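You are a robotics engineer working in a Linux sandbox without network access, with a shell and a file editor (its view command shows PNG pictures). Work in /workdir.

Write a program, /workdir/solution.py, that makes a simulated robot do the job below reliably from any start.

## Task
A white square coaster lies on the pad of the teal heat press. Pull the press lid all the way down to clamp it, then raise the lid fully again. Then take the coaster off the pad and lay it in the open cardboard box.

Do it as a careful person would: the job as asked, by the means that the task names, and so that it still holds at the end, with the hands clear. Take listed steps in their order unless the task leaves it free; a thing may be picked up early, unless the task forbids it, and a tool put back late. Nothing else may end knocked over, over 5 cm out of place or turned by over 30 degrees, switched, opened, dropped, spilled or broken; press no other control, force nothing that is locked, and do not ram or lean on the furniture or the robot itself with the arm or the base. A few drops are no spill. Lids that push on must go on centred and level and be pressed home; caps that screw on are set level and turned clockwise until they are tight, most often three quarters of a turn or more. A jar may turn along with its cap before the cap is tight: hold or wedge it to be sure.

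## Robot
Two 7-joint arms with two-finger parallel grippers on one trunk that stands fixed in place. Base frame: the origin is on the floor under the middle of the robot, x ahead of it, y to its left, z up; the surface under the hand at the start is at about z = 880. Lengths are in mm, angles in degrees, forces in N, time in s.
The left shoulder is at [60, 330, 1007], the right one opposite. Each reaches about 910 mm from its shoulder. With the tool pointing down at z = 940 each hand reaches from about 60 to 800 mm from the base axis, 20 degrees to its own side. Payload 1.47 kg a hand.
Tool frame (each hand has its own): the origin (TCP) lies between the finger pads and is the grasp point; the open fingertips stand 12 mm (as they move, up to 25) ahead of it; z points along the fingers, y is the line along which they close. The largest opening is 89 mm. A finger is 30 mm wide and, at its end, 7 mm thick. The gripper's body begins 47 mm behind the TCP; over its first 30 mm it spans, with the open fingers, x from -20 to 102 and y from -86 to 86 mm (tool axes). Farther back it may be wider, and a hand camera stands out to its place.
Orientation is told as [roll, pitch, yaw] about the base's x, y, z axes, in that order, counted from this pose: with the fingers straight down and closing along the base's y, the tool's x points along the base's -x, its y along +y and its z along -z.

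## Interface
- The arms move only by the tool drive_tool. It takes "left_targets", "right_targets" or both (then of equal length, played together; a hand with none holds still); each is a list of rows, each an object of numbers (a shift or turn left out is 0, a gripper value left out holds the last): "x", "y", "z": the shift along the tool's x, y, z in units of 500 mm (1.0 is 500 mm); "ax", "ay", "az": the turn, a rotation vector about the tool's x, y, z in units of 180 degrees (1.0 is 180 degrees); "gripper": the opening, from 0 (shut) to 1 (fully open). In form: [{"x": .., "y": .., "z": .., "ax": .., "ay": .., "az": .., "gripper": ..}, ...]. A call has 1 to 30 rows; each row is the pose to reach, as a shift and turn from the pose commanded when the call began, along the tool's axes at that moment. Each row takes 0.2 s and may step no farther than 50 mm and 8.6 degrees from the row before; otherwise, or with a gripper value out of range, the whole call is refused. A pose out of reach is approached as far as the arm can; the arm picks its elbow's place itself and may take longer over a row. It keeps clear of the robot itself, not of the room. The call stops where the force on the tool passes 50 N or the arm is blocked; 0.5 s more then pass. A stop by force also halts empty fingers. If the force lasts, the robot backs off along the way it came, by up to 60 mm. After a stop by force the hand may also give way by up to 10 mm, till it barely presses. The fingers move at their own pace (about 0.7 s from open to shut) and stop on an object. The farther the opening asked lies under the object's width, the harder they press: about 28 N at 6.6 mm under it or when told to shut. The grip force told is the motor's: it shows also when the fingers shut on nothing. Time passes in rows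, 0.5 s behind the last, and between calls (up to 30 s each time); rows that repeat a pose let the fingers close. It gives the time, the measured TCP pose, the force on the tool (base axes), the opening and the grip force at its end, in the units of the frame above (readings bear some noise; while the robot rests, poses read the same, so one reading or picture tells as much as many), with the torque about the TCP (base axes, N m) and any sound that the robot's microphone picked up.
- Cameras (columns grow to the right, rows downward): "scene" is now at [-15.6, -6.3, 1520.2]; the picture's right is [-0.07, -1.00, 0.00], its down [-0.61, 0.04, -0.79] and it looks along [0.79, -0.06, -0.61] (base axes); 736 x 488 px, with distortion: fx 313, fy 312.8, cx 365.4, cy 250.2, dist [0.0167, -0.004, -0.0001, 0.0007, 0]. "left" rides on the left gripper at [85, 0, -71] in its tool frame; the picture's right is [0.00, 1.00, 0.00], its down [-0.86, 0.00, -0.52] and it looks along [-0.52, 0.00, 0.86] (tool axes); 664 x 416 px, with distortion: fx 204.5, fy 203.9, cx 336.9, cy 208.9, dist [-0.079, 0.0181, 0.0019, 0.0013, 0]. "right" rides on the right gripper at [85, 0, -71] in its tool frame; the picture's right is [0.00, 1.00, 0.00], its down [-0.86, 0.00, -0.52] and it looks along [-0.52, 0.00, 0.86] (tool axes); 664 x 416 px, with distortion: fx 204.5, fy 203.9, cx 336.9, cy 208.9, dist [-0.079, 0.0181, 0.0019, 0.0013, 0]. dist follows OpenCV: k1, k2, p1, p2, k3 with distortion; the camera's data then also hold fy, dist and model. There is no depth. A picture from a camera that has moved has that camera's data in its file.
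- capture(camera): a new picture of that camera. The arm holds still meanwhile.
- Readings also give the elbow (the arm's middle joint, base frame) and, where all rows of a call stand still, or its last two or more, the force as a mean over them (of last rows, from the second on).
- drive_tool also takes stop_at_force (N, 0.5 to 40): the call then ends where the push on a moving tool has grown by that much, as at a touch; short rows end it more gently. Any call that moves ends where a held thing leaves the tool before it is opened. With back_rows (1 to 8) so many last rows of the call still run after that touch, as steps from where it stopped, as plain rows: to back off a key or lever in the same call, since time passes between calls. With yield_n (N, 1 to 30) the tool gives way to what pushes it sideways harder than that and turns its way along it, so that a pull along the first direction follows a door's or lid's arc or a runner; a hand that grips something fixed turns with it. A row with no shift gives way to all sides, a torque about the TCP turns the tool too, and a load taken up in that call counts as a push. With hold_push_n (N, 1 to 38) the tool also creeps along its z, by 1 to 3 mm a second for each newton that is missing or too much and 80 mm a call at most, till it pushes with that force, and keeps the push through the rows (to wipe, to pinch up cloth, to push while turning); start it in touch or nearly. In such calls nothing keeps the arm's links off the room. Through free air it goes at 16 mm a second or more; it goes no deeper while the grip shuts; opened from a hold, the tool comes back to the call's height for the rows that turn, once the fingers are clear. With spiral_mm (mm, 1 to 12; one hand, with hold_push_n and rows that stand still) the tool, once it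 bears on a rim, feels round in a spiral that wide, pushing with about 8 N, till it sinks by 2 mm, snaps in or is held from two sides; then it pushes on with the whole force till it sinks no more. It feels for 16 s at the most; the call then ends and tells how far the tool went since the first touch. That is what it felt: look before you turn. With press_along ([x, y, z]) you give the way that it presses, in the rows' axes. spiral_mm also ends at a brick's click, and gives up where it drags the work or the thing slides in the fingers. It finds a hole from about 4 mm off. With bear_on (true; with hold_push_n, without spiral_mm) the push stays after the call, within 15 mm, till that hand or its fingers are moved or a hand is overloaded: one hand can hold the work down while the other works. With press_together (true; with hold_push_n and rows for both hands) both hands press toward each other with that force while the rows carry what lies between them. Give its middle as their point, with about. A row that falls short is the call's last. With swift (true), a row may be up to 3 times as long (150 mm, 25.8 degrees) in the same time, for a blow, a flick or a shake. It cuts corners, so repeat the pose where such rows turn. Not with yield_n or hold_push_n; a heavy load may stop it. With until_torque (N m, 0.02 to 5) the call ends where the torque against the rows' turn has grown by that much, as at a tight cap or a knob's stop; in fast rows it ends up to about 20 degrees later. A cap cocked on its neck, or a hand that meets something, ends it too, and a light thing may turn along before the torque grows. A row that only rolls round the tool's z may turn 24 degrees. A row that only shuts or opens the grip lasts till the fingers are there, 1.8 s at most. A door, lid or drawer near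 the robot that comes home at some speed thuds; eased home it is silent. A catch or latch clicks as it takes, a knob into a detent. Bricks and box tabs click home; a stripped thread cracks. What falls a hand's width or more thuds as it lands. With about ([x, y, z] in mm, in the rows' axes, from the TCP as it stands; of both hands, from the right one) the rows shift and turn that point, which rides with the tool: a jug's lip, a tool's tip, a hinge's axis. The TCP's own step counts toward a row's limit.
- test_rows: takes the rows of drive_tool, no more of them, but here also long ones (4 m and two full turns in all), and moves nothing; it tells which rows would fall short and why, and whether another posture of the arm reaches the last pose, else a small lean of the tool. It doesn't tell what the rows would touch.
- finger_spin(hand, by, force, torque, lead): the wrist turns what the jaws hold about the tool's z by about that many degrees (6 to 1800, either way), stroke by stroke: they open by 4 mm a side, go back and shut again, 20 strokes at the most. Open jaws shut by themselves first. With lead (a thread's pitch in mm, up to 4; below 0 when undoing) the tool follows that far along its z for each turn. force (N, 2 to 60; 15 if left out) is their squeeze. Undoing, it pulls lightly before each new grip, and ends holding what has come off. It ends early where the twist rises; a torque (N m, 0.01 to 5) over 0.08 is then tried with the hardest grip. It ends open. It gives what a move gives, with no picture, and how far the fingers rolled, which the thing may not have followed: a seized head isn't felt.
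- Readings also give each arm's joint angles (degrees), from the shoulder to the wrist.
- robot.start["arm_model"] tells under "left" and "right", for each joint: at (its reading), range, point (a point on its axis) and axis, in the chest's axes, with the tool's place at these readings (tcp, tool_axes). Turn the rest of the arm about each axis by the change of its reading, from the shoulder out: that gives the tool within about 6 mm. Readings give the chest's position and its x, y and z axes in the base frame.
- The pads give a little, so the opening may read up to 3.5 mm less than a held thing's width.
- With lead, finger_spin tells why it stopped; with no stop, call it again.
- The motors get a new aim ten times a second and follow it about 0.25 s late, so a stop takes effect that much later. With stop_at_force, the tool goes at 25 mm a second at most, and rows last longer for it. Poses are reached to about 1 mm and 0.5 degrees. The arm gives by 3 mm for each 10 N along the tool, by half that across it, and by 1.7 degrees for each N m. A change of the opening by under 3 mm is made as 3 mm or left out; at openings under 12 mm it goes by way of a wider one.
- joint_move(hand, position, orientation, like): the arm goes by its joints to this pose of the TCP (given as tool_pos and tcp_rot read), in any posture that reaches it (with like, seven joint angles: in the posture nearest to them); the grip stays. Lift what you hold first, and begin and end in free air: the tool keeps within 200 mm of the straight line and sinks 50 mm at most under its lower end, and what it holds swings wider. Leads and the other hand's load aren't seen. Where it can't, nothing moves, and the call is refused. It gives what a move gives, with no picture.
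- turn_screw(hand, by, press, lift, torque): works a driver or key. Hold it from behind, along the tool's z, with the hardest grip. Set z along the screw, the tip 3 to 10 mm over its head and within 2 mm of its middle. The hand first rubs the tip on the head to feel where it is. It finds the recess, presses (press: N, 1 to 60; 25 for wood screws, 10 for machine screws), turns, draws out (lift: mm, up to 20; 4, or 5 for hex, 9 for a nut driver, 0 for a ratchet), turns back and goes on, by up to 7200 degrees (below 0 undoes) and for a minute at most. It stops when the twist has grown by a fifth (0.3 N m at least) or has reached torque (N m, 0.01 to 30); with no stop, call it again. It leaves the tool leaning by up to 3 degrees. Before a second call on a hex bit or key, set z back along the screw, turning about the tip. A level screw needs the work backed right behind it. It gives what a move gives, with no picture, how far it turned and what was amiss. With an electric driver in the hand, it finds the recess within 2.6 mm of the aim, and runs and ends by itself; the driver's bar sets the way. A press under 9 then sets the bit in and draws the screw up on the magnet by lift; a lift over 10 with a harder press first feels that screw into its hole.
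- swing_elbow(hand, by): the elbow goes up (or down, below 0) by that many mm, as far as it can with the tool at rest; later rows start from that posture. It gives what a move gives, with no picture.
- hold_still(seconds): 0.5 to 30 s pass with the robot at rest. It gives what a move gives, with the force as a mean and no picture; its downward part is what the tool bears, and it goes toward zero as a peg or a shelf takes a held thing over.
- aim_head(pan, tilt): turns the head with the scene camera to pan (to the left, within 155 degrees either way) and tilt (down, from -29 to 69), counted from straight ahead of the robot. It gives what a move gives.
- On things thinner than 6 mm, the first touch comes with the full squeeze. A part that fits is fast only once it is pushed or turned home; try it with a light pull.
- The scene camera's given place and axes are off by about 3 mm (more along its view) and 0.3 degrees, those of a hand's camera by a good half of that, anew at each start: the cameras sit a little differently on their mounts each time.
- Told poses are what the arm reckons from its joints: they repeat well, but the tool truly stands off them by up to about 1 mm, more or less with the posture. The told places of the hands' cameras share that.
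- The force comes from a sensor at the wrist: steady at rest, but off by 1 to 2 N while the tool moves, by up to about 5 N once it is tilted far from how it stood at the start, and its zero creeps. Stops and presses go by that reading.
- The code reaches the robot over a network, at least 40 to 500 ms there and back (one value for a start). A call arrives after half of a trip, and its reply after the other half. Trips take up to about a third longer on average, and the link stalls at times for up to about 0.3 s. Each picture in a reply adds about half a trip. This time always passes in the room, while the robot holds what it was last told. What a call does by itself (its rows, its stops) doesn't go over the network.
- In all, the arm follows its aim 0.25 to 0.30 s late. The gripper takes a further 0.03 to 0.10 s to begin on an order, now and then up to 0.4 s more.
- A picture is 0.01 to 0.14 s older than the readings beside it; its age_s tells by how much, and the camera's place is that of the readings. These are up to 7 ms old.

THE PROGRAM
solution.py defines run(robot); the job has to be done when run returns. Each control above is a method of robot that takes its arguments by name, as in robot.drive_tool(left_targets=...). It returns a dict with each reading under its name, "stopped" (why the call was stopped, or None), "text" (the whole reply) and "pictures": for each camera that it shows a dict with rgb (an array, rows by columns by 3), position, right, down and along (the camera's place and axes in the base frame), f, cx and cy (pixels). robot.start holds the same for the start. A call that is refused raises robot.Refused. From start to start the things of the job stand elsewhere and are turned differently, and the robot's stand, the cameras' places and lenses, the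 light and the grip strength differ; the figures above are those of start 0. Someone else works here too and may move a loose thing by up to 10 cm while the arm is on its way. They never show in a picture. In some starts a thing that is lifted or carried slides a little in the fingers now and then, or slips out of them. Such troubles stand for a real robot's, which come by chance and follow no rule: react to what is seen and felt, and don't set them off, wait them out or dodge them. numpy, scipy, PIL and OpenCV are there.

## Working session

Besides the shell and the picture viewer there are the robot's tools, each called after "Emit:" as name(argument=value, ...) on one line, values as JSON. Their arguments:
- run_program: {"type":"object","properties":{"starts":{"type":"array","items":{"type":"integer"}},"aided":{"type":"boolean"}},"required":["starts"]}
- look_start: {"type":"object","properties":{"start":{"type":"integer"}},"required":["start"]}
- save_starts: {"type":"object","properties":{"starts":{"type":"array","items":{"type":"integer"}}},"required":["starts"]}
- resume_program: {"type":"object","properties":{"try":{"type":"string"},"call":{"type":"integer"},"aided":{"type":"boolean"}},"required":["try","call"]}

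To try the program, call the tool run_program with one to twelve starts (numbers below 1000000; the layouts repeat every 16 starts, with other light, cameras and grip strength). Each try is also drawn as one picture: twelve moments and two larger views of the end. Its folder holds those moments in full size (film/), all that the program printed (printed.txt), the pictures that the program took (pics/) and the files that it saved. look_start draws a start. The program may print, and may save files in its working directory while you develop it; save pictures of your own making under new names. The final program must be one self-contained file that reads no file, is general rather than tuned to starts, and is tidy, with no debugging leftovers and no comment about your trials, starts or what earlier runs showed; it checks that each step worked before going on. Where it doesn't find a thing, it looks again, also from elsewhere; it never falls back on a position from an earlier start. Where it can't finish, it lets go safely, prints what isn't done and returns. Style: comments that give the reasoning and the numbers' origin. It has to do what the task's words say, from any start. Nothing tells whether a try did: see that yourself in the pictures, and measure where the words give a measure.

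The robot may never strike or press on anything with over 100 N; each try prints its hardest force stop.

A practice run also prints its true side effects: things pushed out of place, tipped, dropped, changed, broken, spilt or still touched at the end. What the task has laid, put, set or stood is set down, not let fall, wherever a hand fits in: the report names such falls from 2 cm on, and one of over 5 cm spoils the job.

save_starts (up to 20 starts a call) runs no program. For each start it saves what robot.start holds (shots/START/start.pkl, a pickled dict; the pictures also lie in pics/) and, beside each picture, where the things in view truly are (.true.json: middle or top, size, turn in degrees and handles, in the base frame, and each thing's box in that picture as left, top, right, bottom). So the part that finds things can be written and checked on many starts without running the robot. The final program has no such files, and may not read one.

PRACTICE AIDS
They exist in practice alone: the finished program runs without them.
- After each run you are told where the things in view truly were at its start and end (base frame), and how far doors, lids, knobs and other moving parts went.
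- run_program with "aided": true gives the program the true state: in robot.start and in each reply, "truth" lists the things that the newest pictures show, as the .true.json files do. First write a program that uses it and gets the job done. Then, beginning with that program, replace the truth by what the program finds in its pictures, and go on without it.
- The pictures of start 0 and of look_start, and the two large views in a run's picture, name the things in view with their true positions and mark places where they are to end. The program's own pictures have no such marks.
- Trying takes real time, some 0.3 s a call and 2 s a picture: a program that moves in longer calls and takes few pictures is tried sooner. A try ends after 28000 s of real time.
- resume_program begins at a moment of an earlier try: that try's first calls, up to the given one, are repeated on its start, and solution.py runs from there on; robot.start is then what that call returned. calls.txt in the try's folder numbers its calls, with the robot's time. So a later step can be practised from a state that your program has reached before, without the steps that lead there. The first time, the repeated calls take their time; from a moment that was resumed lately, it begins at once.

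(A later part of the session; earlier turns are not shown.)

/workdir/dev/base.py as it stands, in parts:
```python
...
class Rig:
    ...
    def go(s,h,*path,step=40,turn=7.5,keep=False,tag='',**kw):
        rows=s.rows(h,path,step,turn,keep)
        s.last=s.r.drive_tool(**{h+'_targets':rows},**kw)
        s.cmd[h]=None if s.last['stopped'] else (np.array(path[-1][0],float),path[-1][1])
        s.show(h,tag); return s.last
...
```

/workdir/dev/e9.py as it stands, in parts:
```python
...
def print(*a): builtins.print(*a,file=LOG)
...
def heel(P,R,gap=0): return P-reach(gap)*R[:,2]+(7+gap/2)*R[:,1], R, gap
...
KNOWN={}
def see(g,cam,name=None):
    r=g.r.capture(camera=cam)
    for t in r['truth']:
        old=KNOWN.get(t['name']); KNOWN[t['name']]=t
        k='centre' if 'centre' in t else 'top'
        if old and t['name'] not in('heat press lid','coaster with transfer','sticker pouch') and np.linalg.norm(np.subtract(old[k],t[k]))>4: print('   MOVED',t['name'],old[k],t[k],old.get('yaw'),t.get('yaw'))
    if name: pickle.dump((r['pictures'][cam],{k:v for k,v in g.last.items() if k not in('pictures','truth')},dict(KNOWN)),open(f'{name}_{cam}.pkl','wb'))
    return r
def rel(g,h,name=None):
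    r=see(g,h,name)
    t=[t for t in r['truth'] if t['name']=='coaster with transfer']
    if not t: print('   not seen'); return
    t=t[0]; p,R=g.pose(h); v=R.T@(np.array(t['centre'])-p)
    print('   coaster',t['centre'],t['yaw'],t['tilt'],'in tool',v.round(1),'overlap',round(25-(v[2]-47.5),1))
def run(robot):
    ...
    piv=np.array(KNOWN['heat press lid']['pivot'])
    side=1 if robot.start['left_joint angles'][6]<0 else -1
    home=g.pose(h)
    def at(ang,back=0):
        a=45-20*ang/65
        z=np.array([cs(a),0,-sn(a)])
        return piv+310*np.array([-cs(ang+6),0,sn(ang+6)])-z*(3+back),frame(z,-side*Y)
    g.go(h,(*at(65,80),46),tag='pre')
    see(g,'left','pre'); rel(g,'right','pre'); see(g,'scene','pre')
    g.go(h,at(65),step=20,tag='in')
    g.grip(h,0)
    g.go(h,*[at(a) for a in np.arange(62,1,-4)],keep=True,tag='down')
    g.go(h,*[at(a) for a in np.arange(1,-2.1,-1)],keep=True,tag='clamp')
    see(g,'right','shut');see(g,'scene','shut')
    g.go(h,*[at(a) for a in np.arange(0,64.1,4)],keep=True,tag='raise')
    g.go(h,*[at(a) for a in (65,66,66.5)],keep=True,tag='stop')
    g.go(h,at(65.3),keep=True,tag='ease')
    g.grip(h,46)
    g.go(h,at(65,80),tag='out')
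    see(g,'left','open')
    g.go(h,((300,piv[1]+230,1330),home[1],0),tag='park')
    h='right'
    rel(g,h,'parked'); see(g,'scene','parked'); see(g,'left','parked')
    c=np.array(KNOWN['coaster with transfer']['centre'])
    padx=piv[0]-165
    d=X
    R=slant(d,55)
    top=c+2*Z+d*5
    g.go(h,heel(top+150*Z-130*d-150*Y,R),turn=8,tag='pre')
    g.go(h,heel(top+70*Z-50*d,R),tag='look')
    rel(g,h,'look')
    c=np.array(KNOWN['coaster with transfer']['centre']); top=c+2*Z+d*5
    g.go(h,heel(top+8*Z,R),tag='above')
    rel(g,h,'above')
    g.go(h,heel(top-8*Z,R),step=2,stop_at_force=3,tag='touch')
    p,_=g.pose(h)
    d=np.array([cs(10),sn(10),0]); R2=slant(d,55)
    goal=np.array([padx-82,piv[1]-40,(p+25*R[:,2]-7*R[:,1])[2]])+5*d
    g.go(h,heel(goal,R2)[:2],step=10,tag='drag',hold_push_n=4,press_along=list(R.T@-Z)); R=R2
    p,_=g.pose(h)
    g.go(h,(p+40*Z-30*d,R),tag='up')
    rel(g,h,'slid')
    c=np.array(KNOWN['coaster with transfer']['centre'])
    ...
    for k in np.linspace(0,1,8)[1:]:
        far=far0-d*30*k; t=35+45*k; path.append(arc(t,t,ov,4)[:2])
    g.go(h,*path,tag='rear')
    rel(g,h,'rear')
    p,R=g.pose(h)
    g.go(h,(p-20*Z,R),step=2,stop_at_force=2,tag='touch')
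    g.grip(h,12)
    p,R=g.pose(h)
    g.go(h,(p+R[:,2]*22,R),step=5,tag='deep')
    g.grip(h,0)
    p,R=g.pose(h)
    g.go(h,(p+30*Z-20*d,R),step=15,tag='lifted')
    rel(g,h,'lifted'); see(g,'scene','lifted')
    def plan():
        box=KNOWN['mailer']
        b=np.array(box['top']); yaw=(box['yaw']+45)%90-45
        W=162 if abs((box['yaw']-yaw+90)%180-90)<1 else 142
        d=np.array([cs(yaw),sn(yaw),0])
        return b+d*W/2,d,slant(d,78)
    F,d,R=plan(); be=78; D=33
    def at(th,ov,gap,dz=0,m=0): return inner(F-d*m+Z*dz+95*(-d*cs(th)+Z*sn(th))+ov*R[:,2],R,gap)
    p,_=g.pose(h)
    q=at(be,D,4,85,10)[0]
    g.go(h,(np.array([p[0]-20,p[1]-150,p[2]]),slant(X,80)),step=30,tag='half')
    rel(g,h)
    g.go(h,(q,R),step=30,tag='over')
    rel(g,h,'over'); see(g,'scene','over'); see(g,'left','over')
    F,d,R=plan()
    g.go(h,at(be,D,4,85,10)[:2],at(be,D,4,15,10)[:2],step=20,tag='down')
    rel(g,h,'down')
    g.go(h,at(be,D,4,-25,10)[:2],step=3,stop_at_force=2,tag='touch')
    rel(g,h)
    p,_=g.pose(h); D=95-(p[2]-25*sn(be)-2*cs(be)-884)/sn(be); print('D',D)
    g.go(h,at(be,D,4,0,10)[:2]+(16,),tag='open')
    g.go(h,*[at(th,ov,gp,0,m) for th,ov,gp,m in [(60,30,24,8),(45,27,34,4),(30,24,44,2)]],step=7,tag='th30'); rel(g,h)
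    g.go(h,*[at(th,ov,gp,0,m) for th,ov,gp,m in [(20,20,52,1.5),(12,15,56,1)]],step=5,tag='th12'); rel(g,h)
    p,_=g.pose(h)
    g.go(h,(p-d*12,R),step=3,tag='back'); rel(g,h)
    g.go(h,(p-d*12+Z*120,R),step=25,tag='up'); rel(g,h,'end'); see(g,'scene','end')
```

View /workdir/view/a.png

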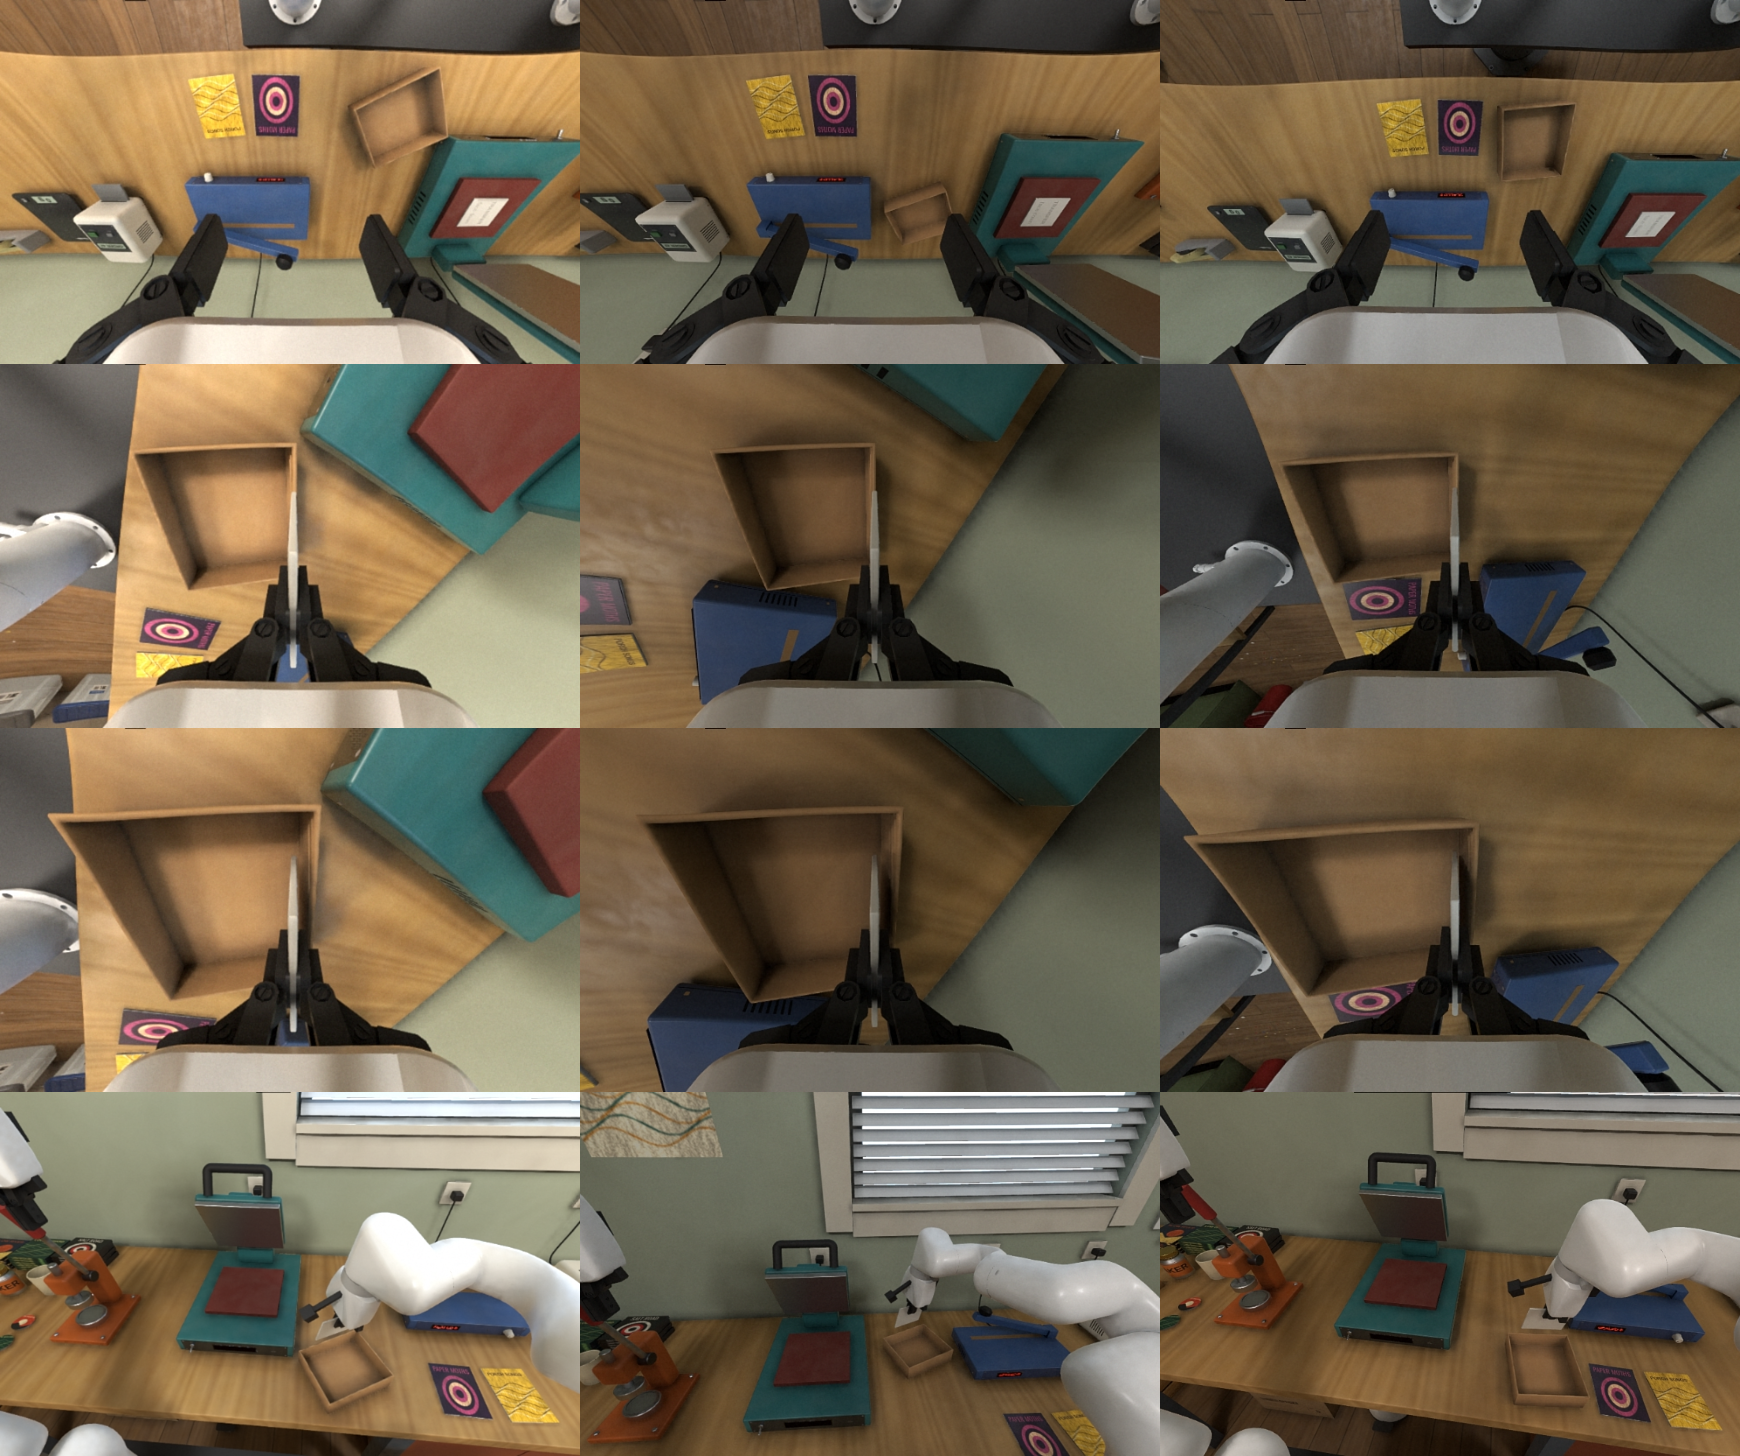

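```bash
cd /workdir; python3 - <<'E'
s=open('dev/e9.py').read()
s=s.replace("""    g.go(h,heel(top+8*Z,R),tag='above')
    rel(g,h,'above')
""","""    for k in range(3):
        g.go(h,heel(top+8*Z,R),tag='above')
        rel(g,h,'above')
        c2=np.array(KNOWN['coaster with transfer']['centre'])
        if np.linalg.norm(c2-c)<3: break
        print('   CMOVED',c,c2); c=c2; top=c+2*Z+d*5
""")
s=s.replace("(p+R[:,2]*22,R),step=5,tag='deep')","(p+R[:,2]*38,R),step=6,tag='deep')")
s=s.replace("be=78; D=33","be=78; D=50")
s=s.replace(",85,10)",",85,14)").replace("4,15,10)","4,15,14)").replace("4,-25,10)","4,-35,14)").replace("at(be,D,4,0,10)","at(be,D,4,0,14)")
s=s.replace("[(60,30,24,8),","[(72,35,18,12),(60,30,24,8),")
s=s.replace("tag='th30'); rel(g,h)","tag='th30')").replace("tag='th12'); rel(g,h)","tag='th12')").replace("tag='back'); rel(g,h)","tag='back')")
s=s.replace("see(g,'left','pre'); rel(g,'right','pre'); see(g,'scene','pre')","see(g,'left','pre')").replace("see(g,'right','shut');see(g,'scene','shut')","see(g,'right','shut')").replace("; see(g,'left','parked')","").replace("; see(g,'left','over')","")
s=s.replace("    rel(g,h,'lifted');","    if g.last['stopped']: return\n    rel(g,h,'lifted');")
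s=s.replace("tag='half')\n    rel(g,h)","tag='half')\n    rel(g,h,'half')\n    if g.last['stopped']: see(g,'scene','half'); return")
s=s.replace("    F,d,R=plan()\n    g.go(h,at(be,D,4,85","    if g.last['stopped']: return\n    F,d,R=plan()\n    g.go(h,at(be,D,4,85")
open('dev/e10.py','w').write(s)
E
cat dev/base.py dev/e10.py > solution.py
```

```text
(no output)
```

Emit:
run_program(starts=[21,32,33,35,36,39,41,43,44,46], aided=true)

```text
start 21: the program ran to its end; ended at 74 s after 57 calls; force stops 0; side effects: none; picture: runs/011_start21/film.png
truly, at the start (base frame, mm): heat press lid middle [615.0, 220.0, 1148.0], turned to 65.0 degrees (shut 0.0, open 65.0); coaster with transfer middle [540.0, 220.0, 957.0], turned 0.0 degrees; mailer top [272.0, -40.0, 884.0], turned -92.0 degrees; badge press lever middle [424.0, 605.0, 1183.0], turned to -0.0 degrees (shut 0.0, open 70.0); heat press  switch middle [338.0, 330.0, 913.0], turned to -0.0 degrees (shut 0.0, open 38.0); sticker pouch middle [300.0, -320.0, 882.0], turned -91.0 degrees; sticker pouch middle [300.0, -450.0, 882.0], turned -86.0 degrees; impulse sealer bar middle [608.0, -390.0, 997.0], turned to -0.0 degrees (shut 0.0, open 18.0); impulse sealer timer knob middle [461.0, -500.0, 909.0], turned to 0.0 degrees (shut 0.0, open 270.0); badge press upper die middle [430.0, 650.0, 1008.0], slid to -0.0 (shut 0.0, open 46.0); heat press middle [550.0, 220.0, 945.0], turned -90.0 degrees; impulse sealer middle [570.0, -400.0, 922.0], turned -90.0 degrees; open mailer box middle [272.0, -40.0, 905.0], turned -92.0 degrees
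truly, at the end (base frame, mm): heat press lid middle [615.0, 220.0, 1148.0], turned to 64.9 degrees (shut 0.0, open 65.0); coaster with transfer middle [299.0, -41.0, 886.0], turned -2.0 degrees; mailer top [276.0, -40.0, 884.0], turned -92.0 degrees; open mailer box middle [276.0, -40.0, 905.0], turned -92.0 degrees; badge press lever middle [424.0, 605.0, 1183.0], turned to -0.0 degrees (shut 0.0, open 70.0); sticker pouch middle [300.0, -320.0, 882.0], turned -91.0 degrees; heat press  switch middle [338.0, 330.0, 913.0], turned to -0.0 degrees (shut 0.0, open 38.0); badge press upper die middle [430.0, 650.0, 1008.0], slid to -0.0 (shut 0.0, open 46.0); heat press middle [550.0, 220.0, 945.0], turned -90.0 degrees; sticker pouch middle [300.0, -450.0, 882.0], turned -86.0 degrees
truly, parts that move: heat press lid turns from 0 (shut) to 65 (open) degrees: 65 at the start, 0.2 to 65 on the way, 64.9 at the end; badge press lever turns from 0 (shut) to 70 (open) degrees: -0 at the start, -0 to -0 on the way, -0 at the end; heat press  switch turns from 0 (shut) to 38 (open) degrees: -0 at the start, -0 to -0 on the way, -0 at the end; impulse sealer bar turns from 0 (shut) to 18 (open) degrees: -0 at the start, -0 to -0 on the way, -0 at the end; impulse sealer timer knob turns from 0 (shut) to 270 (open) degrees: 0 at the start, 0 to 0 on the way, 0 at the end; badge press upper die slides from 0 (shut) to 46 (open) mm: -0 at the start, -0 to -0 on the way, -0 at the end

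start 32: the program ran to its end; ended at 78 s after 57 calls; force stops 0; side effects: none; picture: runs/011_start32/film.png
truly, at the start (base frame, mm): heat press lid middle [615.0, 170.0, 1148.0], turned to 65.0 degrees (shut 0.0, open 65.0); coaster with transfer middle [540.0, 170.0, 957.0], turned 0.0 degrees; mailer top [415.0, -128.0, 884.0], turned -149.0 degrees; badge press lever middle [424.0, 555.0, 1183.0], turned to -0.0 degrees (shut 0.0, open 70.0); heat press  switch middle [338.0, 280.0, 913.0], turned to -0.0 degrees (shut 0.0, open 38.0); sticker pouch middle [300.0, -370.0, 882.0], turned -91.0 degrees; badge press upper die middle [430.0, 600.0, 1008.0], slid to -0.0 (shut 0.0, open 46.0); impulse sealer bar middle [608.0, -440.0, 997.0], turned to -0.0 degrees (shut 0.0, open 18.0); sticker pouch middle [300.0, -500.0, 882.0], turned -86.0 degrees; open mailer box middle [415.0, -128.0, 905.0], turned -149.0 degrees; impulse sealer timer knob middle [461.0, -550.0, 909.0], turned to 0.0 degrees (shut 0.0, open 270.0); heat press middle [550.0, 170.0, 945.0], turned -90.0 degrees; impulse sealer middle [570.0, -450.0, 922.0], turned -90.0 degrees
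truly, at the end (base frame, mm): heat press lid middle [615.0, 170.0, 1148.0], turned to 64.8 degrees (shut 0.0, open 65.0); coaster with transfer middle [446.0, -107.0, 886.0], turned 31.0 degrees; mailer top [419.0, -126.0, 884.0], turned -149.0 degrees; open mailer box middle [419.0, -126.0, 905.0], turned -149.0 degrees; badge press lever middle [424.0, 555.0, 1183.0], turned to -0.0 degrees (shut 0.0, open 70.0); sticker pouch middle [300.0, -370.0, 882.0], turned -91.0 degrees; heat press middle [550.0, 170.0, 945.0], turned -90.0 degrees; impulse sealer bar middle [608.0, -440.0, 997.0], turned to -0.0 degrees (shut 0.0, open 18.0); impulse sealer middle [570.0, -450.0, 922.0], turned -90.0 degrees; badge press upper die middle [430.0, 600.0, 1008.0], slid to -0.0 (shut 0.0, open 46.0); sticker pouch middle [300.0, -500.0, 882.0], turned -86.0 degrees; heat press  switch middle [338.0, 280.0, 913.0], turned to -0.0 degrees (shut 0.0, open 38.0); impulse sealer timer knob middle [461.0, -550.0, 909.0], turned to 0.0 degrees (shut 0.0, open 270.0)
truly, parts that move: heat press lid turns from 0 (shut) to 65 (open) degrees: 65 at the start, 0.1 to 65 on the way, 64.8 at the end; badge press lever turns from 0 (shut) to 70 (open) degrees: -0 at the start, -0 to -0 on the way, -0 at the end; heat press  switch turns from 0 (shut) to 38 (open) degrees: -0 at the start, -0 to -0 on the way, -0 at the end; badge press upper die slides from 0 (shut) to 46 (open) mm: -0 at the start, -0 to -0 on the way, -0 at the end; impulse sealer bar turns from 0 (shut) to 18 (open) degrees: -0 at the start, -0 to -0 on the way, -0 at the end; impulse sealer timer knob turns from 0 (shut) to 270 (open) degrees: 0 at the start, 0 to 0 on the way, 0 at the end

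start 33: the program ran to its end; ended at 68 s after 57 calls; force stops 0; side effects: none; picture: runs/011_start33/film.png
truly, at the start (base frame, mm): heat press lid middle [615.0, 170.0, 1148.0], turned to 65.0 degrees (shut 0.0, open 65.0); coaster with transfer middle [540.0, 170.0, 957.0], turned 0.0 degrees; mailer top [321.0, -103.0, 884.0], turned -62.0 degrees; badge press lever middle [424.0, 555.0, 1183.0], turned to -0.0 degrees (shut 0.0, open 70.0); heat press  switch middle [338.0, 280.0, 913.0], turned to -0.0 degrees (shut 0.0, open 38.0); sticker pouch middle [300.0, -370.0, 882.0], turned -91.0 degrees; badge press upper die middle [430.0, 600.0, 1008.0], slid to -0.0 (shut 0.0, open 46.0); impulse sealer bar middle [608.0, -440.0, 997.0], turned to -0.0 degrees (shut 0.0, open 18.0); sticker pouch middle [300.0, -500.0, 882.0], turned -86.0 degrees; open mailer box middle [321.0, -103.0, 905.0], turned -62.0 degrees; impulse sealer timer knob middle [461.0, -550.0, 909.0], turned to 0.0 degrees (shut 0.0, open 270.0); heat press middle [550.0, 170.0, 945.0], turned -90.0 degrees; impulse sealer middle [570.0, -450.0, 922.0], turned -90.0 degrees
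truly, at the end (base frame, mm): heat press lid middle [615.0, 170.0, 1148.0], turned to 64.9 degrees (shut 0.0, open 65.0); coaster with transfer middle [345.0, -90.0, 886.0], turned 28.0 degrees; mailer top [324.0, -100.0, 884.0], turned -62.0 degrees; open mailer box middle [324.0, -100.0, 905.0], turned -62.0 degrees; badge press lever middle [424.0, 555.0, 1183.0], turned to -0.0 degrees (shut 0.0, open 70.0); sticker pouch middle [300.0, -370.0, 882.0], turned -91.0 degrees; heat press middle [550.0, 170.0, 945.0], turned -90.0 degrees; badge press upper die middle [430.0, 600.0, 1008.0], slid to -0.0 (shut 0.0, open 46.0); heat press  switch middle [338.0, 280.0, 913.0], turned to -0.0 degrees (shut 0.0, open 38.0); sticker pouch middle [300.0, -500.0, 882.0], turned -86.0 degrees; impulse sealer bar middle [608.0, -440.0, 997.0], turned to -0.0 degrees (shut 0.0, open 18.0); impulse sealer middle [570.0, -450.0, 922.0], turned -90.0 degrees
truly, parts that move: heat press lid turns from 0 (shut) to 65 (open) degrees: 65 at the start, 0.1 to 65 on the way, 64.9 at the end; badge press lever turns from 0 (shut) to 70 (open) degrees: -0 at the start, -0 to -0 on the way, -0 at the end; heat press  switch turns from 0 (shut) to 38 (open) degrees: -0 at the start, -0 to -0 on the way, -0 at the end; badge press upper die slides from 0 (shut) to 46 (open) mm: -0 at the start, -0 to -0 on the way, -0 at the end; impulse sealer bar turns from 0 (shut) to 18 (open) degrees: -0 at the start, -0 to -0 on the way, -0 at the end; impulse sealer timer knob turns from 0 (shut) to 270 (open) degrees: 0 at the start, 0 to 0 on the way, 0 at the end

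start 35: the program ran to its end; ended at 82 s after 57 calls; force stops 0; side effects: none; picture: runs/011_start35/film.png
truly, at the start (base frame, mm): heat press lid middle [615.0, 120.0, 1148.0], turned to 65.0 degrees (shut 0.0, open 65.0); coaster with transfer middle [540.0, 120.0, 957.0], turned 0.0 degrees; mailer top [299.0, -204.0, 884.0], turned -137.0 degrees; badge press lever middle [424.0, 505.0, 1183.0], turned to -0.0 degrees (shut 0.0, open 70.0); badge press upper die middle [430.0, 550.0, 1008.0], slid to -0.0 (shut 0.0, open 46.0); heat press  switch middle [338.0, 230.0, 913.0], turned to -0.0 degrees (shut 0.0, open 38.0); open mailer box middle [299.0, -204.0, 905.0], turned -137.0 degrees; sticker pouch middle [300.0, -420.0, 882.0], turned -91.0 degrees; impulse sealer bar middle [608.0, -490.0, 997.0], turned to -0.0 degrees (shut 0.0, open 18.0); sticker pouch middle [300.0, -550.0, 882.0], turned -86.0 degrees; impulse sealer middle [570.0, -500.0, 922.0], turned -90.0 degrees; impulse sealer timer knob middle [461.0, -600.0, 909.0], turned to 0.0 degrees (shut 0.0, open 270.0); heat press middle [550.0, 120.0, 945.0], turned -90.0 degrees
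truly, at the end (base frame, mm): heat press lid middle [615.0, 120.0, 1147.0], turned to 64.8 degrees (shut 0.0, open 65.0); coaster with transfer middle [325.0, -177.0, 886.0], turned 43.0 degrees; mailer top [303.0, -202.0, 884.0], turned -137.0 degrees; open mailer box middle [303.0, -202.0, 905.0], turned -137.0 degrees; badge press lever middle [424.0, 505.0, 1183.0], turned to -0.0 degrees (shut 0.0, open 70.0); sticker pouch middle [300.0, -420.0, 882.0], turned -91.0 degrees; sticker pouch middle [300.0, -550.0, 882.0], turned -86.0 degrees; badge press upper die middle [430.0, 550.0, 1008.0], slid to -0.0 (shut 0.0, open 46.0); impulse sealer middle [570.0, -500.0, 922.0], turned -90.0 degrees; impulse sealer bar middle [608.0, -490.0, 997.0], turned to -0.0 degrees (shut 0.0, open 18.0); heat press middle [550.0, 120.0, 945.0], turned -90.0 degrees; heat press  switch middle [338.0, 230.0, 913.0], turned to -0.0 degrees (shut 0.0, open 38.0)
truly, parts that move: heat press lid turns from 0 (shut) to 65 (open) degrees: 65 at the start, 0.1 to 65 on the way, 64.8 at the end; badge press lever turns from 0 (shut) to 70 (open) degrees: -0 at the start, -0 to -0 on the way, -0 at the end; badge press upper die slides from 0 (shut) to 46 (open) mm: -0 at the start, -0 to -0 on the way, -0 at the end; heat press  switch turns from 0 (shut) to 38 (open) degrees: -0 at the start, -0 to -0 on the way, -0 at the end; impulse sealer bar turns from 0 (shut) to 18 (open) degrees: -0 at the start, -0 to -0 on the way, -0 at the end; impulse sealer timer knob turns from 0 (shut) to 270 (open) degrees: 0 at the start, 0 to 0 on the way, 0 at the end

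start 36: the program ran to its end; ended at 81 s after 57 calls; force stops 0; side effects: none; picture: runs/011_start36/film.png
truly, at the start (base frame, mm): heat press lid middle [615.0, 120.0, 1148.0], turned to 65.0 degrees (shut 0.0, open 65.0); coaster with transfer middle [540.0, 120.0, 957.0], turned 0.0 degrees; mailer top [529.0, -152.0, 884.0], turned -11.0 degrees; badge press lever middle [424.0, 505.0, 1183.0], turned to -0.0 degrees (shut 0.0, open 70.0); badge press upper die middle [430.0, 550.0, 1008.0], slid to -0.0 (shut 0.0, open 46.0); heat press  switch middle [338.0, 230.0, 913.0], turned to -0.0 degrees (shut 0.0, open 38.0); sticker pouch middle [300.0, -420.0, 882.0], turned -91.0 degrees; impulse sealer bar middle [608.0, -490.0, 997.0], turned to -0.0 degrees (shut 0.0, open 18.0); sticker pouch middle [300.0, -550.0, 882.0], turned -86.0 degrees; open mailer box middle [529.0, -152.0, 905.0], turned -11.0 degrees; impulse sealer middle [570.0, -500.0, 922.0], turned -90.0 degrees; impulse sealer timer knob middle [461.0, -600.0, 909.0], turned to 0.0 degrees (shut 0.0, open 270.0); heat press middle [550.0, 120.0, 945.0], turned -90.0 degrees
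truly, at the end (base frame, mm): heat press lid middle [615.0, 120.0, 1147.0], turned to 64.8 degrees (shut 0.0, open 65.0); coaster with transfer middle [567.0, -160.0, 886.0], turned -11.0 degrees; mailer top [534.0, -153.0, 884.0], turned -11.0 degrees; open mailer box middle [534.0, -153.0, 905.0], turned -11.0 degrees; badge press lever middle [424.0, 505.0, 1183.0], turned to -0.0 degrees (shut 0.0, open 70.0); heat press middle [550.0, 120.0, 945.0], turned -90.0 degrees; impulse sealer bar middle [608.0, -490.0, 997.0], turned to -0.0 degrees (shut 0.0, open 18.0); impulse sealer middle [570.0, -500.0, 922.0], turned -90.0 degrees; sticker pouch middle [300.0, -420.0, 882.0], turned -91.0 degrees; heat press cord middle [808.0, 120.0, 1001.0]; badge press upper die middle [430.0, 550.0, 1008.0], slid to -0.0 (shut 0.0, open 46.0); heat press plug middle [821.0, 120.0, 1150.0], turned -90.0 degrees; impulse sealer cord middle [787.0, -500.0, 973.0]; heat press  switch middle [338.0, 230.0, 913.0], turned to -0.0 degrees (shut 0.0, open 38.0)
truly, parts that move: heat press lid turns from 0 (shut) to 65 (open) degrees: 65 at the start, 0.1 to 65 on the way, 64.8 at the end; badge press lever turns from 0 (shut) to 70 (open) degrees: -0 at the start, -0 to -0 on the way, -0 at the end; badge press upper die slides from 0 (shut) to 46 (open) mm: -0 at the start, -0 to -0 on the way, -0 at the end; heat press  switch turns from 0 (shut) to 38 (open) degrees: -0 at the start, -0 to -0 on the way, -0 at the end; impulse sealer bar turns from 0 (shut) to 18 (open) degrees: -0 at the start, -0 to -0 on the way, -0 at the end; impulse sealer timer knob turns from 0 (shut) to 270 (open) degrees: 0 at the start, 0 to 0 on the way, 0 at the end

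start 39: the program ran to its end; ended at 100 s after 59 calls; force stops 0; side effects: none; picture: runs/011_start39/film.png
truly, at the start (base frame, mm): heat press lid middle [615.0, 170.0, 1148.0], turned to 65.0 degrees (shut 0.0, open 65.0); coaster with transfer middle [540.0, 170.0, 957.0], turned 0.0 degrees; mailer top [501.0, -93.0, 884.0], turned 93.0 degrees; badge press lever middle [424.0, 555.0, 1183.0], turned to -0.0 degrees (shut 0.0, open 70.0); heat press  switch middle [338.0, 280.0, 913.0], turned to -0.0 degrees (shut 0.0, open 38.0); sticker pouch middle [300.0, -370.0, 882.0], turned -91.0 degrees; badge press upper die middle [430.0, 600.0, 1008.0], slid to -0.0 (shut 0.0, open 46.0); impulse sealer bar middle [608.0, -440.0, 997.0], turned to -0.0 degrees (shut 0.0, open 18.0); sticker pouch middle [300.0, -500.0, 882.0], turned -86.0 degrees; impulse sealer timer knob middle [461.0, -550.0, 909.0], turned to 0.0 degrees (shut 0.0, open 270.0); heat press middle [550.0, 170.0, 945.0], turned -90.0 degrees; impulse sealer middle [570.0, -450.0, 922.0], turned -90.0 degrees; open mailer box middle [501.0, -93.0, 905.0], turned 93.0 degrees
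truly, at the end (base frame, mm): heat press lid middle [615.0, 170.0, 1147.0], turned to 64.8 degrees (shut 0.0, open 65.0); coaster with transfer middle [529.0, -92.0, 886.0], turned 3.0 degrees; mailer top [505.0, -92.0, 884.0], turned 93.0 degrees; open mailer box middle [505.0, -92.0, 905.0], turned 93.0 degrees; badge press lever middle [424.0, 555.0, 1183.0], turned to -0.0 degrees (shut 0.0, open 70.0); heat press middle [550.0, 170.0, 945.0], turned -90.0 degrees; impulse sealer bar middle [608.0, -440.0, 997.0], turned to -0.0 degrees (shut 0.0, open 18.0); sticker pouch middle [300.0, -370.0, 882.0], turned -91.0 degrees; impulse sealer middle [570.0, -450.0, 922.0], turned -90.0 degrees; badge press upper die middle [430.0, 600.0, 1008.0], slid to -0.0 (shut 0.0, open 46.0); heat press cord middle [808.0, 170.0, 1001.0]; heat press  switch middle [338.0, 280.0, 913.0], turned to -0.0 degrees (shut 0.0, open 38.0); heat press plug middle [821.0, 170.0, 1150.0], turned -90.0 degrees
truly, parts that move: heat press lid turns from 0 (shut) to 65 (open) degrees: 65 at the start, 0.1 to 65 on the way, 64.8 at the end; badge press lever turns from 0 (shut) to 70 (open) degrees: -0 at the start, -0 to -0 on the way, -0 at the end; heat press  switch turns from 0 (shut) to 38 (open) degrees: -0 at the start, -0 to -0 on the way, -0 at the end; badge press upper die slides from 0 (shut) to 46 (open) mm: -0 at the start, -0 to -0 on the way, -0 at the end; impulse sealer bar turns from 0 (shut) to 18 (open) degrees: -0 at the start, -0 to -0 on the way, -0 at the end; impulse sealer timer knob turns from 0 (shut) to 270 (open) degrees: 0 at the start, 0 to 0 on the way, 0 at the end

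start 41: the program ran to its end; ended at 94 s after 57 calls; force stops 0; side effects: none; picture: runs/011_start41/film.png
truly, at the start (base frame, mm): heat press lid middle [665.0, 170.0, 1148.0], turned to 65.0 degrees (shut 0.0, open 65.0); coaster with transfer middle [590.0, 170.0, 957.0], turned 0.0 degrees; mailer top [355.0, -96.0, 884.0], turned 81.0 degrees; badge press lever middle [474.0, 555.0, 1183.0], turned to -0.0 degrees (shut 0.0, open 70.0); heat press  switch middle [388.0, 280.0, 913.0], turned to -0.0 degrees (shut 0.0, open 38.0); sticker pouch middle [350.0, -370.0, 882.0], turned -91.0 degrees; badge press upper die middle [480.0, 600.0, 1008.0], slid to -0.0 (shut 0.0, open 46.0); sticker pouch middle [350.0, -500.0, 882.0], turned -86.0 degrees; open mailer box middle [355.0, -96.0, 905.0], turned 81.0 degrees; impulse sealer bar middle [658.0, -440.0, 997.0], turned to -0.0 degrees (shut 0.0, open 18.0); impulse sealer timer knob middle [511.0, -550.0, 909.0], turned to 0.0 degrees (shut 0.0, open 270.0); heat press middle [600.0, 170.0, 945.0], turned -90.0 degrees
truly, at the end (base frame, mm): heat press lid middle [665.0, 170.0, 1147.0], turned to 64.8 degrees (shut 0.0, open 65.0); coaster with transfer middle [382.0, -99.0, 886.0], turned -9.0 degrees; mailer top [359.0, -97.0, 884.0], turned 81.0 degrees; open mailer box middle [359.0, -97.0, 905.0], turned 81.0 degrees; badge press lever middle [474.0, 555.0, 1183.0], turned to -0.0 degrees (shut 0.0, open 70.0); sticker pouch middle [350.0, -370.0, 882.0], turned -91.0 degrees; heat press middle [600.0, 170.0, 945.0], turned -90.0 degrees; badge press upper die middle [480.0, 600.0, 1008.0], slid to -0.0 (shut 0.0, open 46.0); sticker pouch middle [350.0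, -500.0, 882.0], turned -86.0 degrees
truly, parts that move: heat press lid turns from 0 (shut) to 65 (open) degrees: 65 at the start, 0.1 to 65 on the way, 64.8 at the end; badge press lever turns from 0 (shut) to 70 (open) degrees: -0 at the start, -0 to -0 on the way, -0 at the end; heat press  switch turns from 0 (shut) to 38 (open) degrees: -0 at the start, -0 to -0 on the way, -0 at the end; badge press upper die slides from 0 (shut) to 46 (open) mm: -0 at the start, -0 to -0 on the way, -0 at the end; impulse sealer bar turns from 0 (shut) to 18 (open) degrees: -0 at the start, -0 to -0 on the way, -0 at the end; impulse sealer timer knob turns from 0 (shut) to 270 (open) degrees: 0 at the start, 0 to 0 on the way, 0 at the end

start 43: the program ran to its end; ended at 70 s after 57 calls; force stops 0; side effects: none; picture: runs/011_start43/film.png
truly, at the start (base frame, mm): heat press lid middle [615.0, 170.0, 1148.0], turned to 65.0 degrees (shut 0.0, open 65.0); coaster with transfer middle [540.0, 170.0, 957.0], turned 0.0 degrees; mailer top [504.0, -107.0, 884.0], turned -141.0 degrees; badge press lever middle [424.0, 555.0, 1183.0], turned to -0.0 degrees (shut 0.0, open 70.0); heat press  switch middle [338.0, 280.0, 913.0], turned to -0.0 degrees (shut 0.0, open 38.0); sticker pouch middle [300.0, -370.0, 882.0], turned -91.0 degrees; badge press upper die middle [430.0, 600.0, 1008.0], slid to -0.0 (shut 0.0, open 46.0); impulse sealer bar middle [608.0, -440.0, 997.0], turned to -0.0 degrees (shut 0.0, open 18.0); sticker pouch middle [300.0, -500.0, 882.0], turned -86.0 degrees; impulse sealer timer knob middle [461.0, -550.0, 909.0], turned to 0.0 degrees (shut 0.0, open 270.0); heat press middle [550.0, 170.0, 945.0], turned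 -90.0 degrees; impulse sealer middle [570.0, -450.0, 922.0], turned -90.0 degrees; open mailer box middle [504.0, -107.0, 905.0], turned -141.0 degrees
truly, at the end (base frame, mm): heat press lid middle [615.0, 170.0, 1147.0], turned to 64.8 degrees (shut 0.0, open 65.0); coaster with transfer middle [532.0, -81.0, 886.0], turned 39.0 degrees; mailer top [508.0, -104.0, 884.0], turned -141.0 degrees; open mailer box middle [508.0, -104.0, 905.0], turned -141.0 degrees; badge press lever middle [424.0, 555.0, 1183.0], turned to -0.0 degrees (shut 0.0, open 70.0); heat press middle [550.0, 170.0, 945.0], turned -90.0 degrees; impulse sealer bar middle [608.0, -440.0, 997.0], turned to -0.0 degrees (shut 0.0, open 18.0); sticker pouch middle [300.0, -370.0, 882.0], turned -91.0 degrees; impulse sealer middle [570.0, -450.0, 922.0], turned -90.0 degrees; badge press upper die middle [430.0, 600.0, 1008.0], slid to -0.0 (shut 0.0, open 46.0); heat press cord middle [808.0, 170.0, 1001.0]; heat press plug middle [821.0, 170.0, 1150.0], turned -90.0 degrees; heat press  switch middle [338.0, 280.0, 913.0], turned to -0.0 degrees (shut 0.0, open 38.0)
truly, parts that move: heat press lid turns from 0 (shut) to 65 (open) degrees: 65 at the start, 0.1 to 65 on the way, 64.8 at the end; badge press lever turns from 0 (shut) to 70 (open) degrees: -0 at the start, -0 to -0 on the way, -0 at the end; heat press  switch turns from 0 (shut) to 38 (open) degrees: -0 at the start, -0 to -0 on the way, -0 at the end; badge press upper die slides from 0 (shut) to 46 (open) mm: -0 at the start, -0 to -0 on the way, -0 at the end; impulse sealer bar turns from 0 (shut) to 18 (open) degrees: -0 at the start, -0 to -0 on the way, -0 at the end; impulse sealer timer knob turns from 0 (shut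) to 270 (open) degrees: 0 at the start, 0 to 0 on the way, 0 at the end

start 44: the program ran to its end; ended at 77 s after 57 calls; force stops 0; side effects: none; picture: runs/011_start44/film.png
truly, at the start (base frame, mm): heat press lid middle [615.0, 120.0, 1148.0], turned to 65.0 degrees (shut 0.0, open 65.0); coaster with transfer middle [540.0, 120.0, 957.0], turned 0.0 degrees; mailer top [592.0, -196.0, 884.0], turned 114.0 degrees; badge press lever middle [424.0, 505.0, 1183.0], turned to -0.0 degrees (shut 0.0, open 70.0); badge press upper die middle [430.0, 550.0, 1008.0], slid to -0.0 (shut 0.0, open 46.0); heat press  switch middle [338.0, 230.0, 913.0], turned to -0.0 degrees (shut 0.0, open 38.0); sticker pouch middle [300.0, -420.0, 882.0], turned -91.0 degrees; impulse sealer bar middle [608.0, -490.0, 997.0], turned to -0.0 degrees (shut 0.0, open 18.0); sticker pouch middle [300.0, -550.0, 882.0], turned -86.0 degrees; impulse sealer middle [570.0, -500.0, 922.0], turned -90.0 degrees; impulse sealer timer knob middle [461.0, -600.0, 909.0], turned to 0.0 degrees (shut 0.0, open 270.0); heat press middle [550.0, 120.0, 945.0], turned -90.0 degrees; open mailer box middle [592.0, -196.0, 905.0], turned 114.0 degrees
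truly, at the end (base frame, mm): heat press lid middle [615.0, 120.0, 1148.0], turned to 64.8 degrees (shut 0.0, open 65.0); coaster with transfer middle [618.0, -185.0, 886.0], turned 24.0 degrees; mailer top [597.0, -194.0, 884.0], turned 114.0 degrees; open mailer box middle [597.0, -194.0, 905.0], turned 114.0 degrees; badge press lever middle [424.0, 505.0, 1183.0], turned to -0.0 degrees (shut 0.0, open 70.0); impulse sealer bar middle [608.0, -490.0, 997.0], turned to -0.0 degrees (shut 0.0, open 18.0); impulse sealer middle [570.0, -500.0, 922.0], turned -90.0 degrees; heat press middle [550.0, 120.0, 945.0], turned -90.0 degrees; impulse sealer cord middle [787.0, -500.0, 973.0]; sticker pouch middle [300.0, -420.0, 882.0], turned -91.0 degrees; heat press cord middle [808.0, 120.0, 1001.0]; impulse sealer plug middle [821.0, -500.0, 1150.0], turned -90.0 degrees; badge press upper die middle [430.0, 550.0, 1008.0], slid to -0.0 (shut 0.0, open 46.0); heat press plug middle [821.0, 120.0, 1150.0], turned -90.0 degrees; heat press  switch middle [338.0, 230.0, 913.0], turned to -0.0 degrees (shut 0.0, open 38.0); impulse sealer timer knob middle [461.0, -600.0, 909.0], turned to 0.0 degrees (shut 0.0, open 270.0)
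truly, parts that move: heat press lid turns from 0 (shut) to 65 (open) degrees: 65 at the start, 0.1 to 65 on the way, 64.8 at the end; badge press lever turns from 0 (shut) to 70 (open) degrees: -0 at the start, -0 to -0 on the way, -0 at the end; badge press upper die slides from 0 (shut) to 46 (open) mm: -0 at the start, -0 to -0 on the way, -0 at the end; heat press  switch turns from 0 (shut) to 38 (open) degrees: -0 at the start, -0 to -0 on the way, -0 at the end; impulse sealer bar turns from 0 (shut) to 18 (open) degrees: -0 at the start, -0 to -0 on the way, -0 at the end; impulse sealer timer knob turns from 0 (shut) to 270 (open) degrees: 0 at the start, 0 to 0 on the way, 0 at the end

start 46: the program ran to its end; ended at 73 s after 59 calls; force stops 0; side effects: none; picture: runs/011_start46/film.png
truly, at the start (base frame, mm): heat press lid middle [615.0, 170.0, 1148.0], turned to 65.0 degrees (shut 0.0, open 65.0); coaster with transfer middle [540.0, 170.0, 957.0], turned 0.0 degrees; mailer top [331.0, -177.0, 884.0], turned -27.0 degrees; badge press lever middle [424.0, 555.0, 1183.0], turned to -0.0 degrees (shut 0.0, open 70.0); heat press  switch middle [338.0, 280.0, 913.0], turned to -0.0 degrees (shut 0.0, open 38.0); sticker pouch middle [300.0, -370.0, 882.0], turned -91.0 degrees; badge press upper die middle [430.0, 600.0, 1008.0], slid to -0.0 (shut 0.0, open 46.0); open mailer box middle [331.0, -177.0, 905.0], turned -27.0 degrees; impulse sealer bar middle [608.0, -440.0, 997.0], turned to -0.0 degrees (shut 0.0, open 18.0); sticker pouch middle [300.0, -500.0, 882.0], turned -86.0 degrees; impulse sealer timer knob middle [461.0, -550.0, 909.0], turned to 0.0 degrees (shut 0.0, open 270.0); heat press middle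 [550.0, 170.0, 945.0], turned -90.0 degrees; impulse sealer middle [570.0, -450.0, 922.0], turned -90.0 degrees
truly, at the end (base frame, mm): heat press lid middle [615.0, 170.0, 1147.0], turned to 64.7 degrees (shut 0.0, open 65.0); coaster with transfer middle [364.0, -194.0, 886.0], turned -27.0 degrees; mailer top [335.0, -179.0, 884.0], turned -27.0 degrees; open mailer box middle [335.0, -179.0, 905.0], turned -27.0 degrees; badge press lever middle [424.0, 555.0, 1183.0], turned to -0.0 degrees (shut 0.0, open 70.0); sticker pouch middle [300.0, -370.0, 882.0], turned -91.0 degrees; sticker pouch middle [300.0, -500.0, 882.0], turned -86.0 degrees; impulse sealer bar middle [608.0, -440.0, 997.0], turned to -0.0 degrees (shut 0.0, open 18.0); impulse sealer middle [570.0, -450.0, 922.0], turned -90.0 degrees; badge press upper die middle [430.0, 600.0, 1008.0], slid to -0.0 (shut 0.0, open 46.0); impulse sealer timer knob middle [461.0, -550.0, 909.0], turned to 0.0 degrees (shut 0.0, open 270.0); heat press middle [550.0, 170.0, 945.0], turned -90.0 degrees; heat press  switch middle [338.0, 280.0, 913.0], turned to -0.0 degrees (shut 0.0, open 38.0)
truly, parts that move: heat press lid turns from 0 (shut) to 65 (open) degrees: 65 at the start, 0.1 to 65 on the way, 64.7 at the end; badge press lever turns from 0 (shut) to 70 (open) degrees: -0 at the start, -0 to -0 on the way, -0 at the end; heat press  switch turns from 0 (shut) to 38 (open) degrees: -0 at the start, -0 to -0 on the way, -0 at the end; badge press upper die slides from 0 (shut) to 46 (open) mm: -0 at the start, -0 to -0 on the way, -0 at the end; impulse sealer bar turns from 0 (shut) to 18 (open) degrees: -0 at the start, -0 to -0 on the way, -0 at the end; impulse sealer timer knob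 turns from 0 (shut) to 270 (open) degrees: 0 at the start, 0 to 0 on the way, 0 at the end
```

```bash
cd /workdir; for s in 21 32 33 35 36 39 41 43 44 46; do echo -n "$s: "; grep -A1 -E "^(lift|rear|lifted|half|over|down|touch) " runs/011_start$s/log.txt | grep -oE "in tool.*|^(lift|rear|lifted|half|over|down) " | sed -E 's/in tool \[ *([-0-9.]+) .*overlap /(\1) /' | tr '\n' ' '; grep -E "MOVED" runs/011_start$s/log.txt | grep -v mailer | cut -c1-80; echo; done | grep -v '^$'
```

```text
21: down  lift  (-0.5) 13.8 rear  (-1.3) 14.3 lifted  (-0.3) 53.0 half  (-0.5) 52.2 over  (0.) 52.1 down  (-0.8) 51.9 (-0.3) 51.7 
32: down  lift  (1.4) 14.3 rear  (0.4) 12.7 lifted  (1.5) 51.6 half  (0.8) 51.7 over  (1.4) 52.1 down  (1.1) 50.9 (1.3) 51.0 
33: down  lift  (-0.) 13.9 rear  (0.2) 14.0 lifted  (-0.5) 51.4 half  (-0.4) 51.5 over  (0.6) 51.6 down  (0.1) 51.3 (0.4) 51.6 
35: down  lift  (-0.1) 13.5 rear  (0.9) 13.3 lifted  (0.7) 50.7 half  (0.9) 51.8 over  (1.) 50.3 down  (1.6) 51.7 (1.1) 51.4 
36: down  lift  (-0.2) 14.2 rear  (-0.2) 13.5 lifted  (0.2) 51.5 half  (1.1) 49.1 over  (-0.2) 49.7 down  (1.3) 49.1 (0.2) 48.9 
39: down  lift  (-1.1) 13.0 rear  (-0.4) 12.5 lifted  (-0.3) 51.3 half  (-0.1) 51.2 over  (-0.3) 50.8 down  (-0.3) 50.9 (0.) 51.1    CMOVED [540. 170. 957.] [568. 208. 957.]
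41: down  lift  (0.2) 15.1 rear  (-0.6) 13.7 lifted  (0.9) 53.6 half  (1.1) 52.3 over  (1.3) 53.4 down  (0.9) 53.6 (1.3) 53.0 
43: down  lift  (-0.4) 13.6 rear  (0.1) 8.8 lifted  (2.2) 18.5 half  (1.2) 18.7 over  (1.7) 12.5 down  (2.7) 16.7 (3.6) 28.1 
44: down  lift  (0.2) 14.2 rear  (0.2) 14.2 lifted  (-0.1) 52.4 half  (0.3) 52.3 over  (-0.8) 52.4 down  (-0.3) 52.5 (-0.9) 52.9 
46: down  lift  (0.9) 14.1 rear  (0.4) 13.7 lifted  (0.3) 52.3 half  (0.8) 52.7 over  (0.4) 51.8 down  (-0.1) 51.8 (-0.) 52.3    CMOVED [540. 170. 957.] [579. 147. 957.]
```

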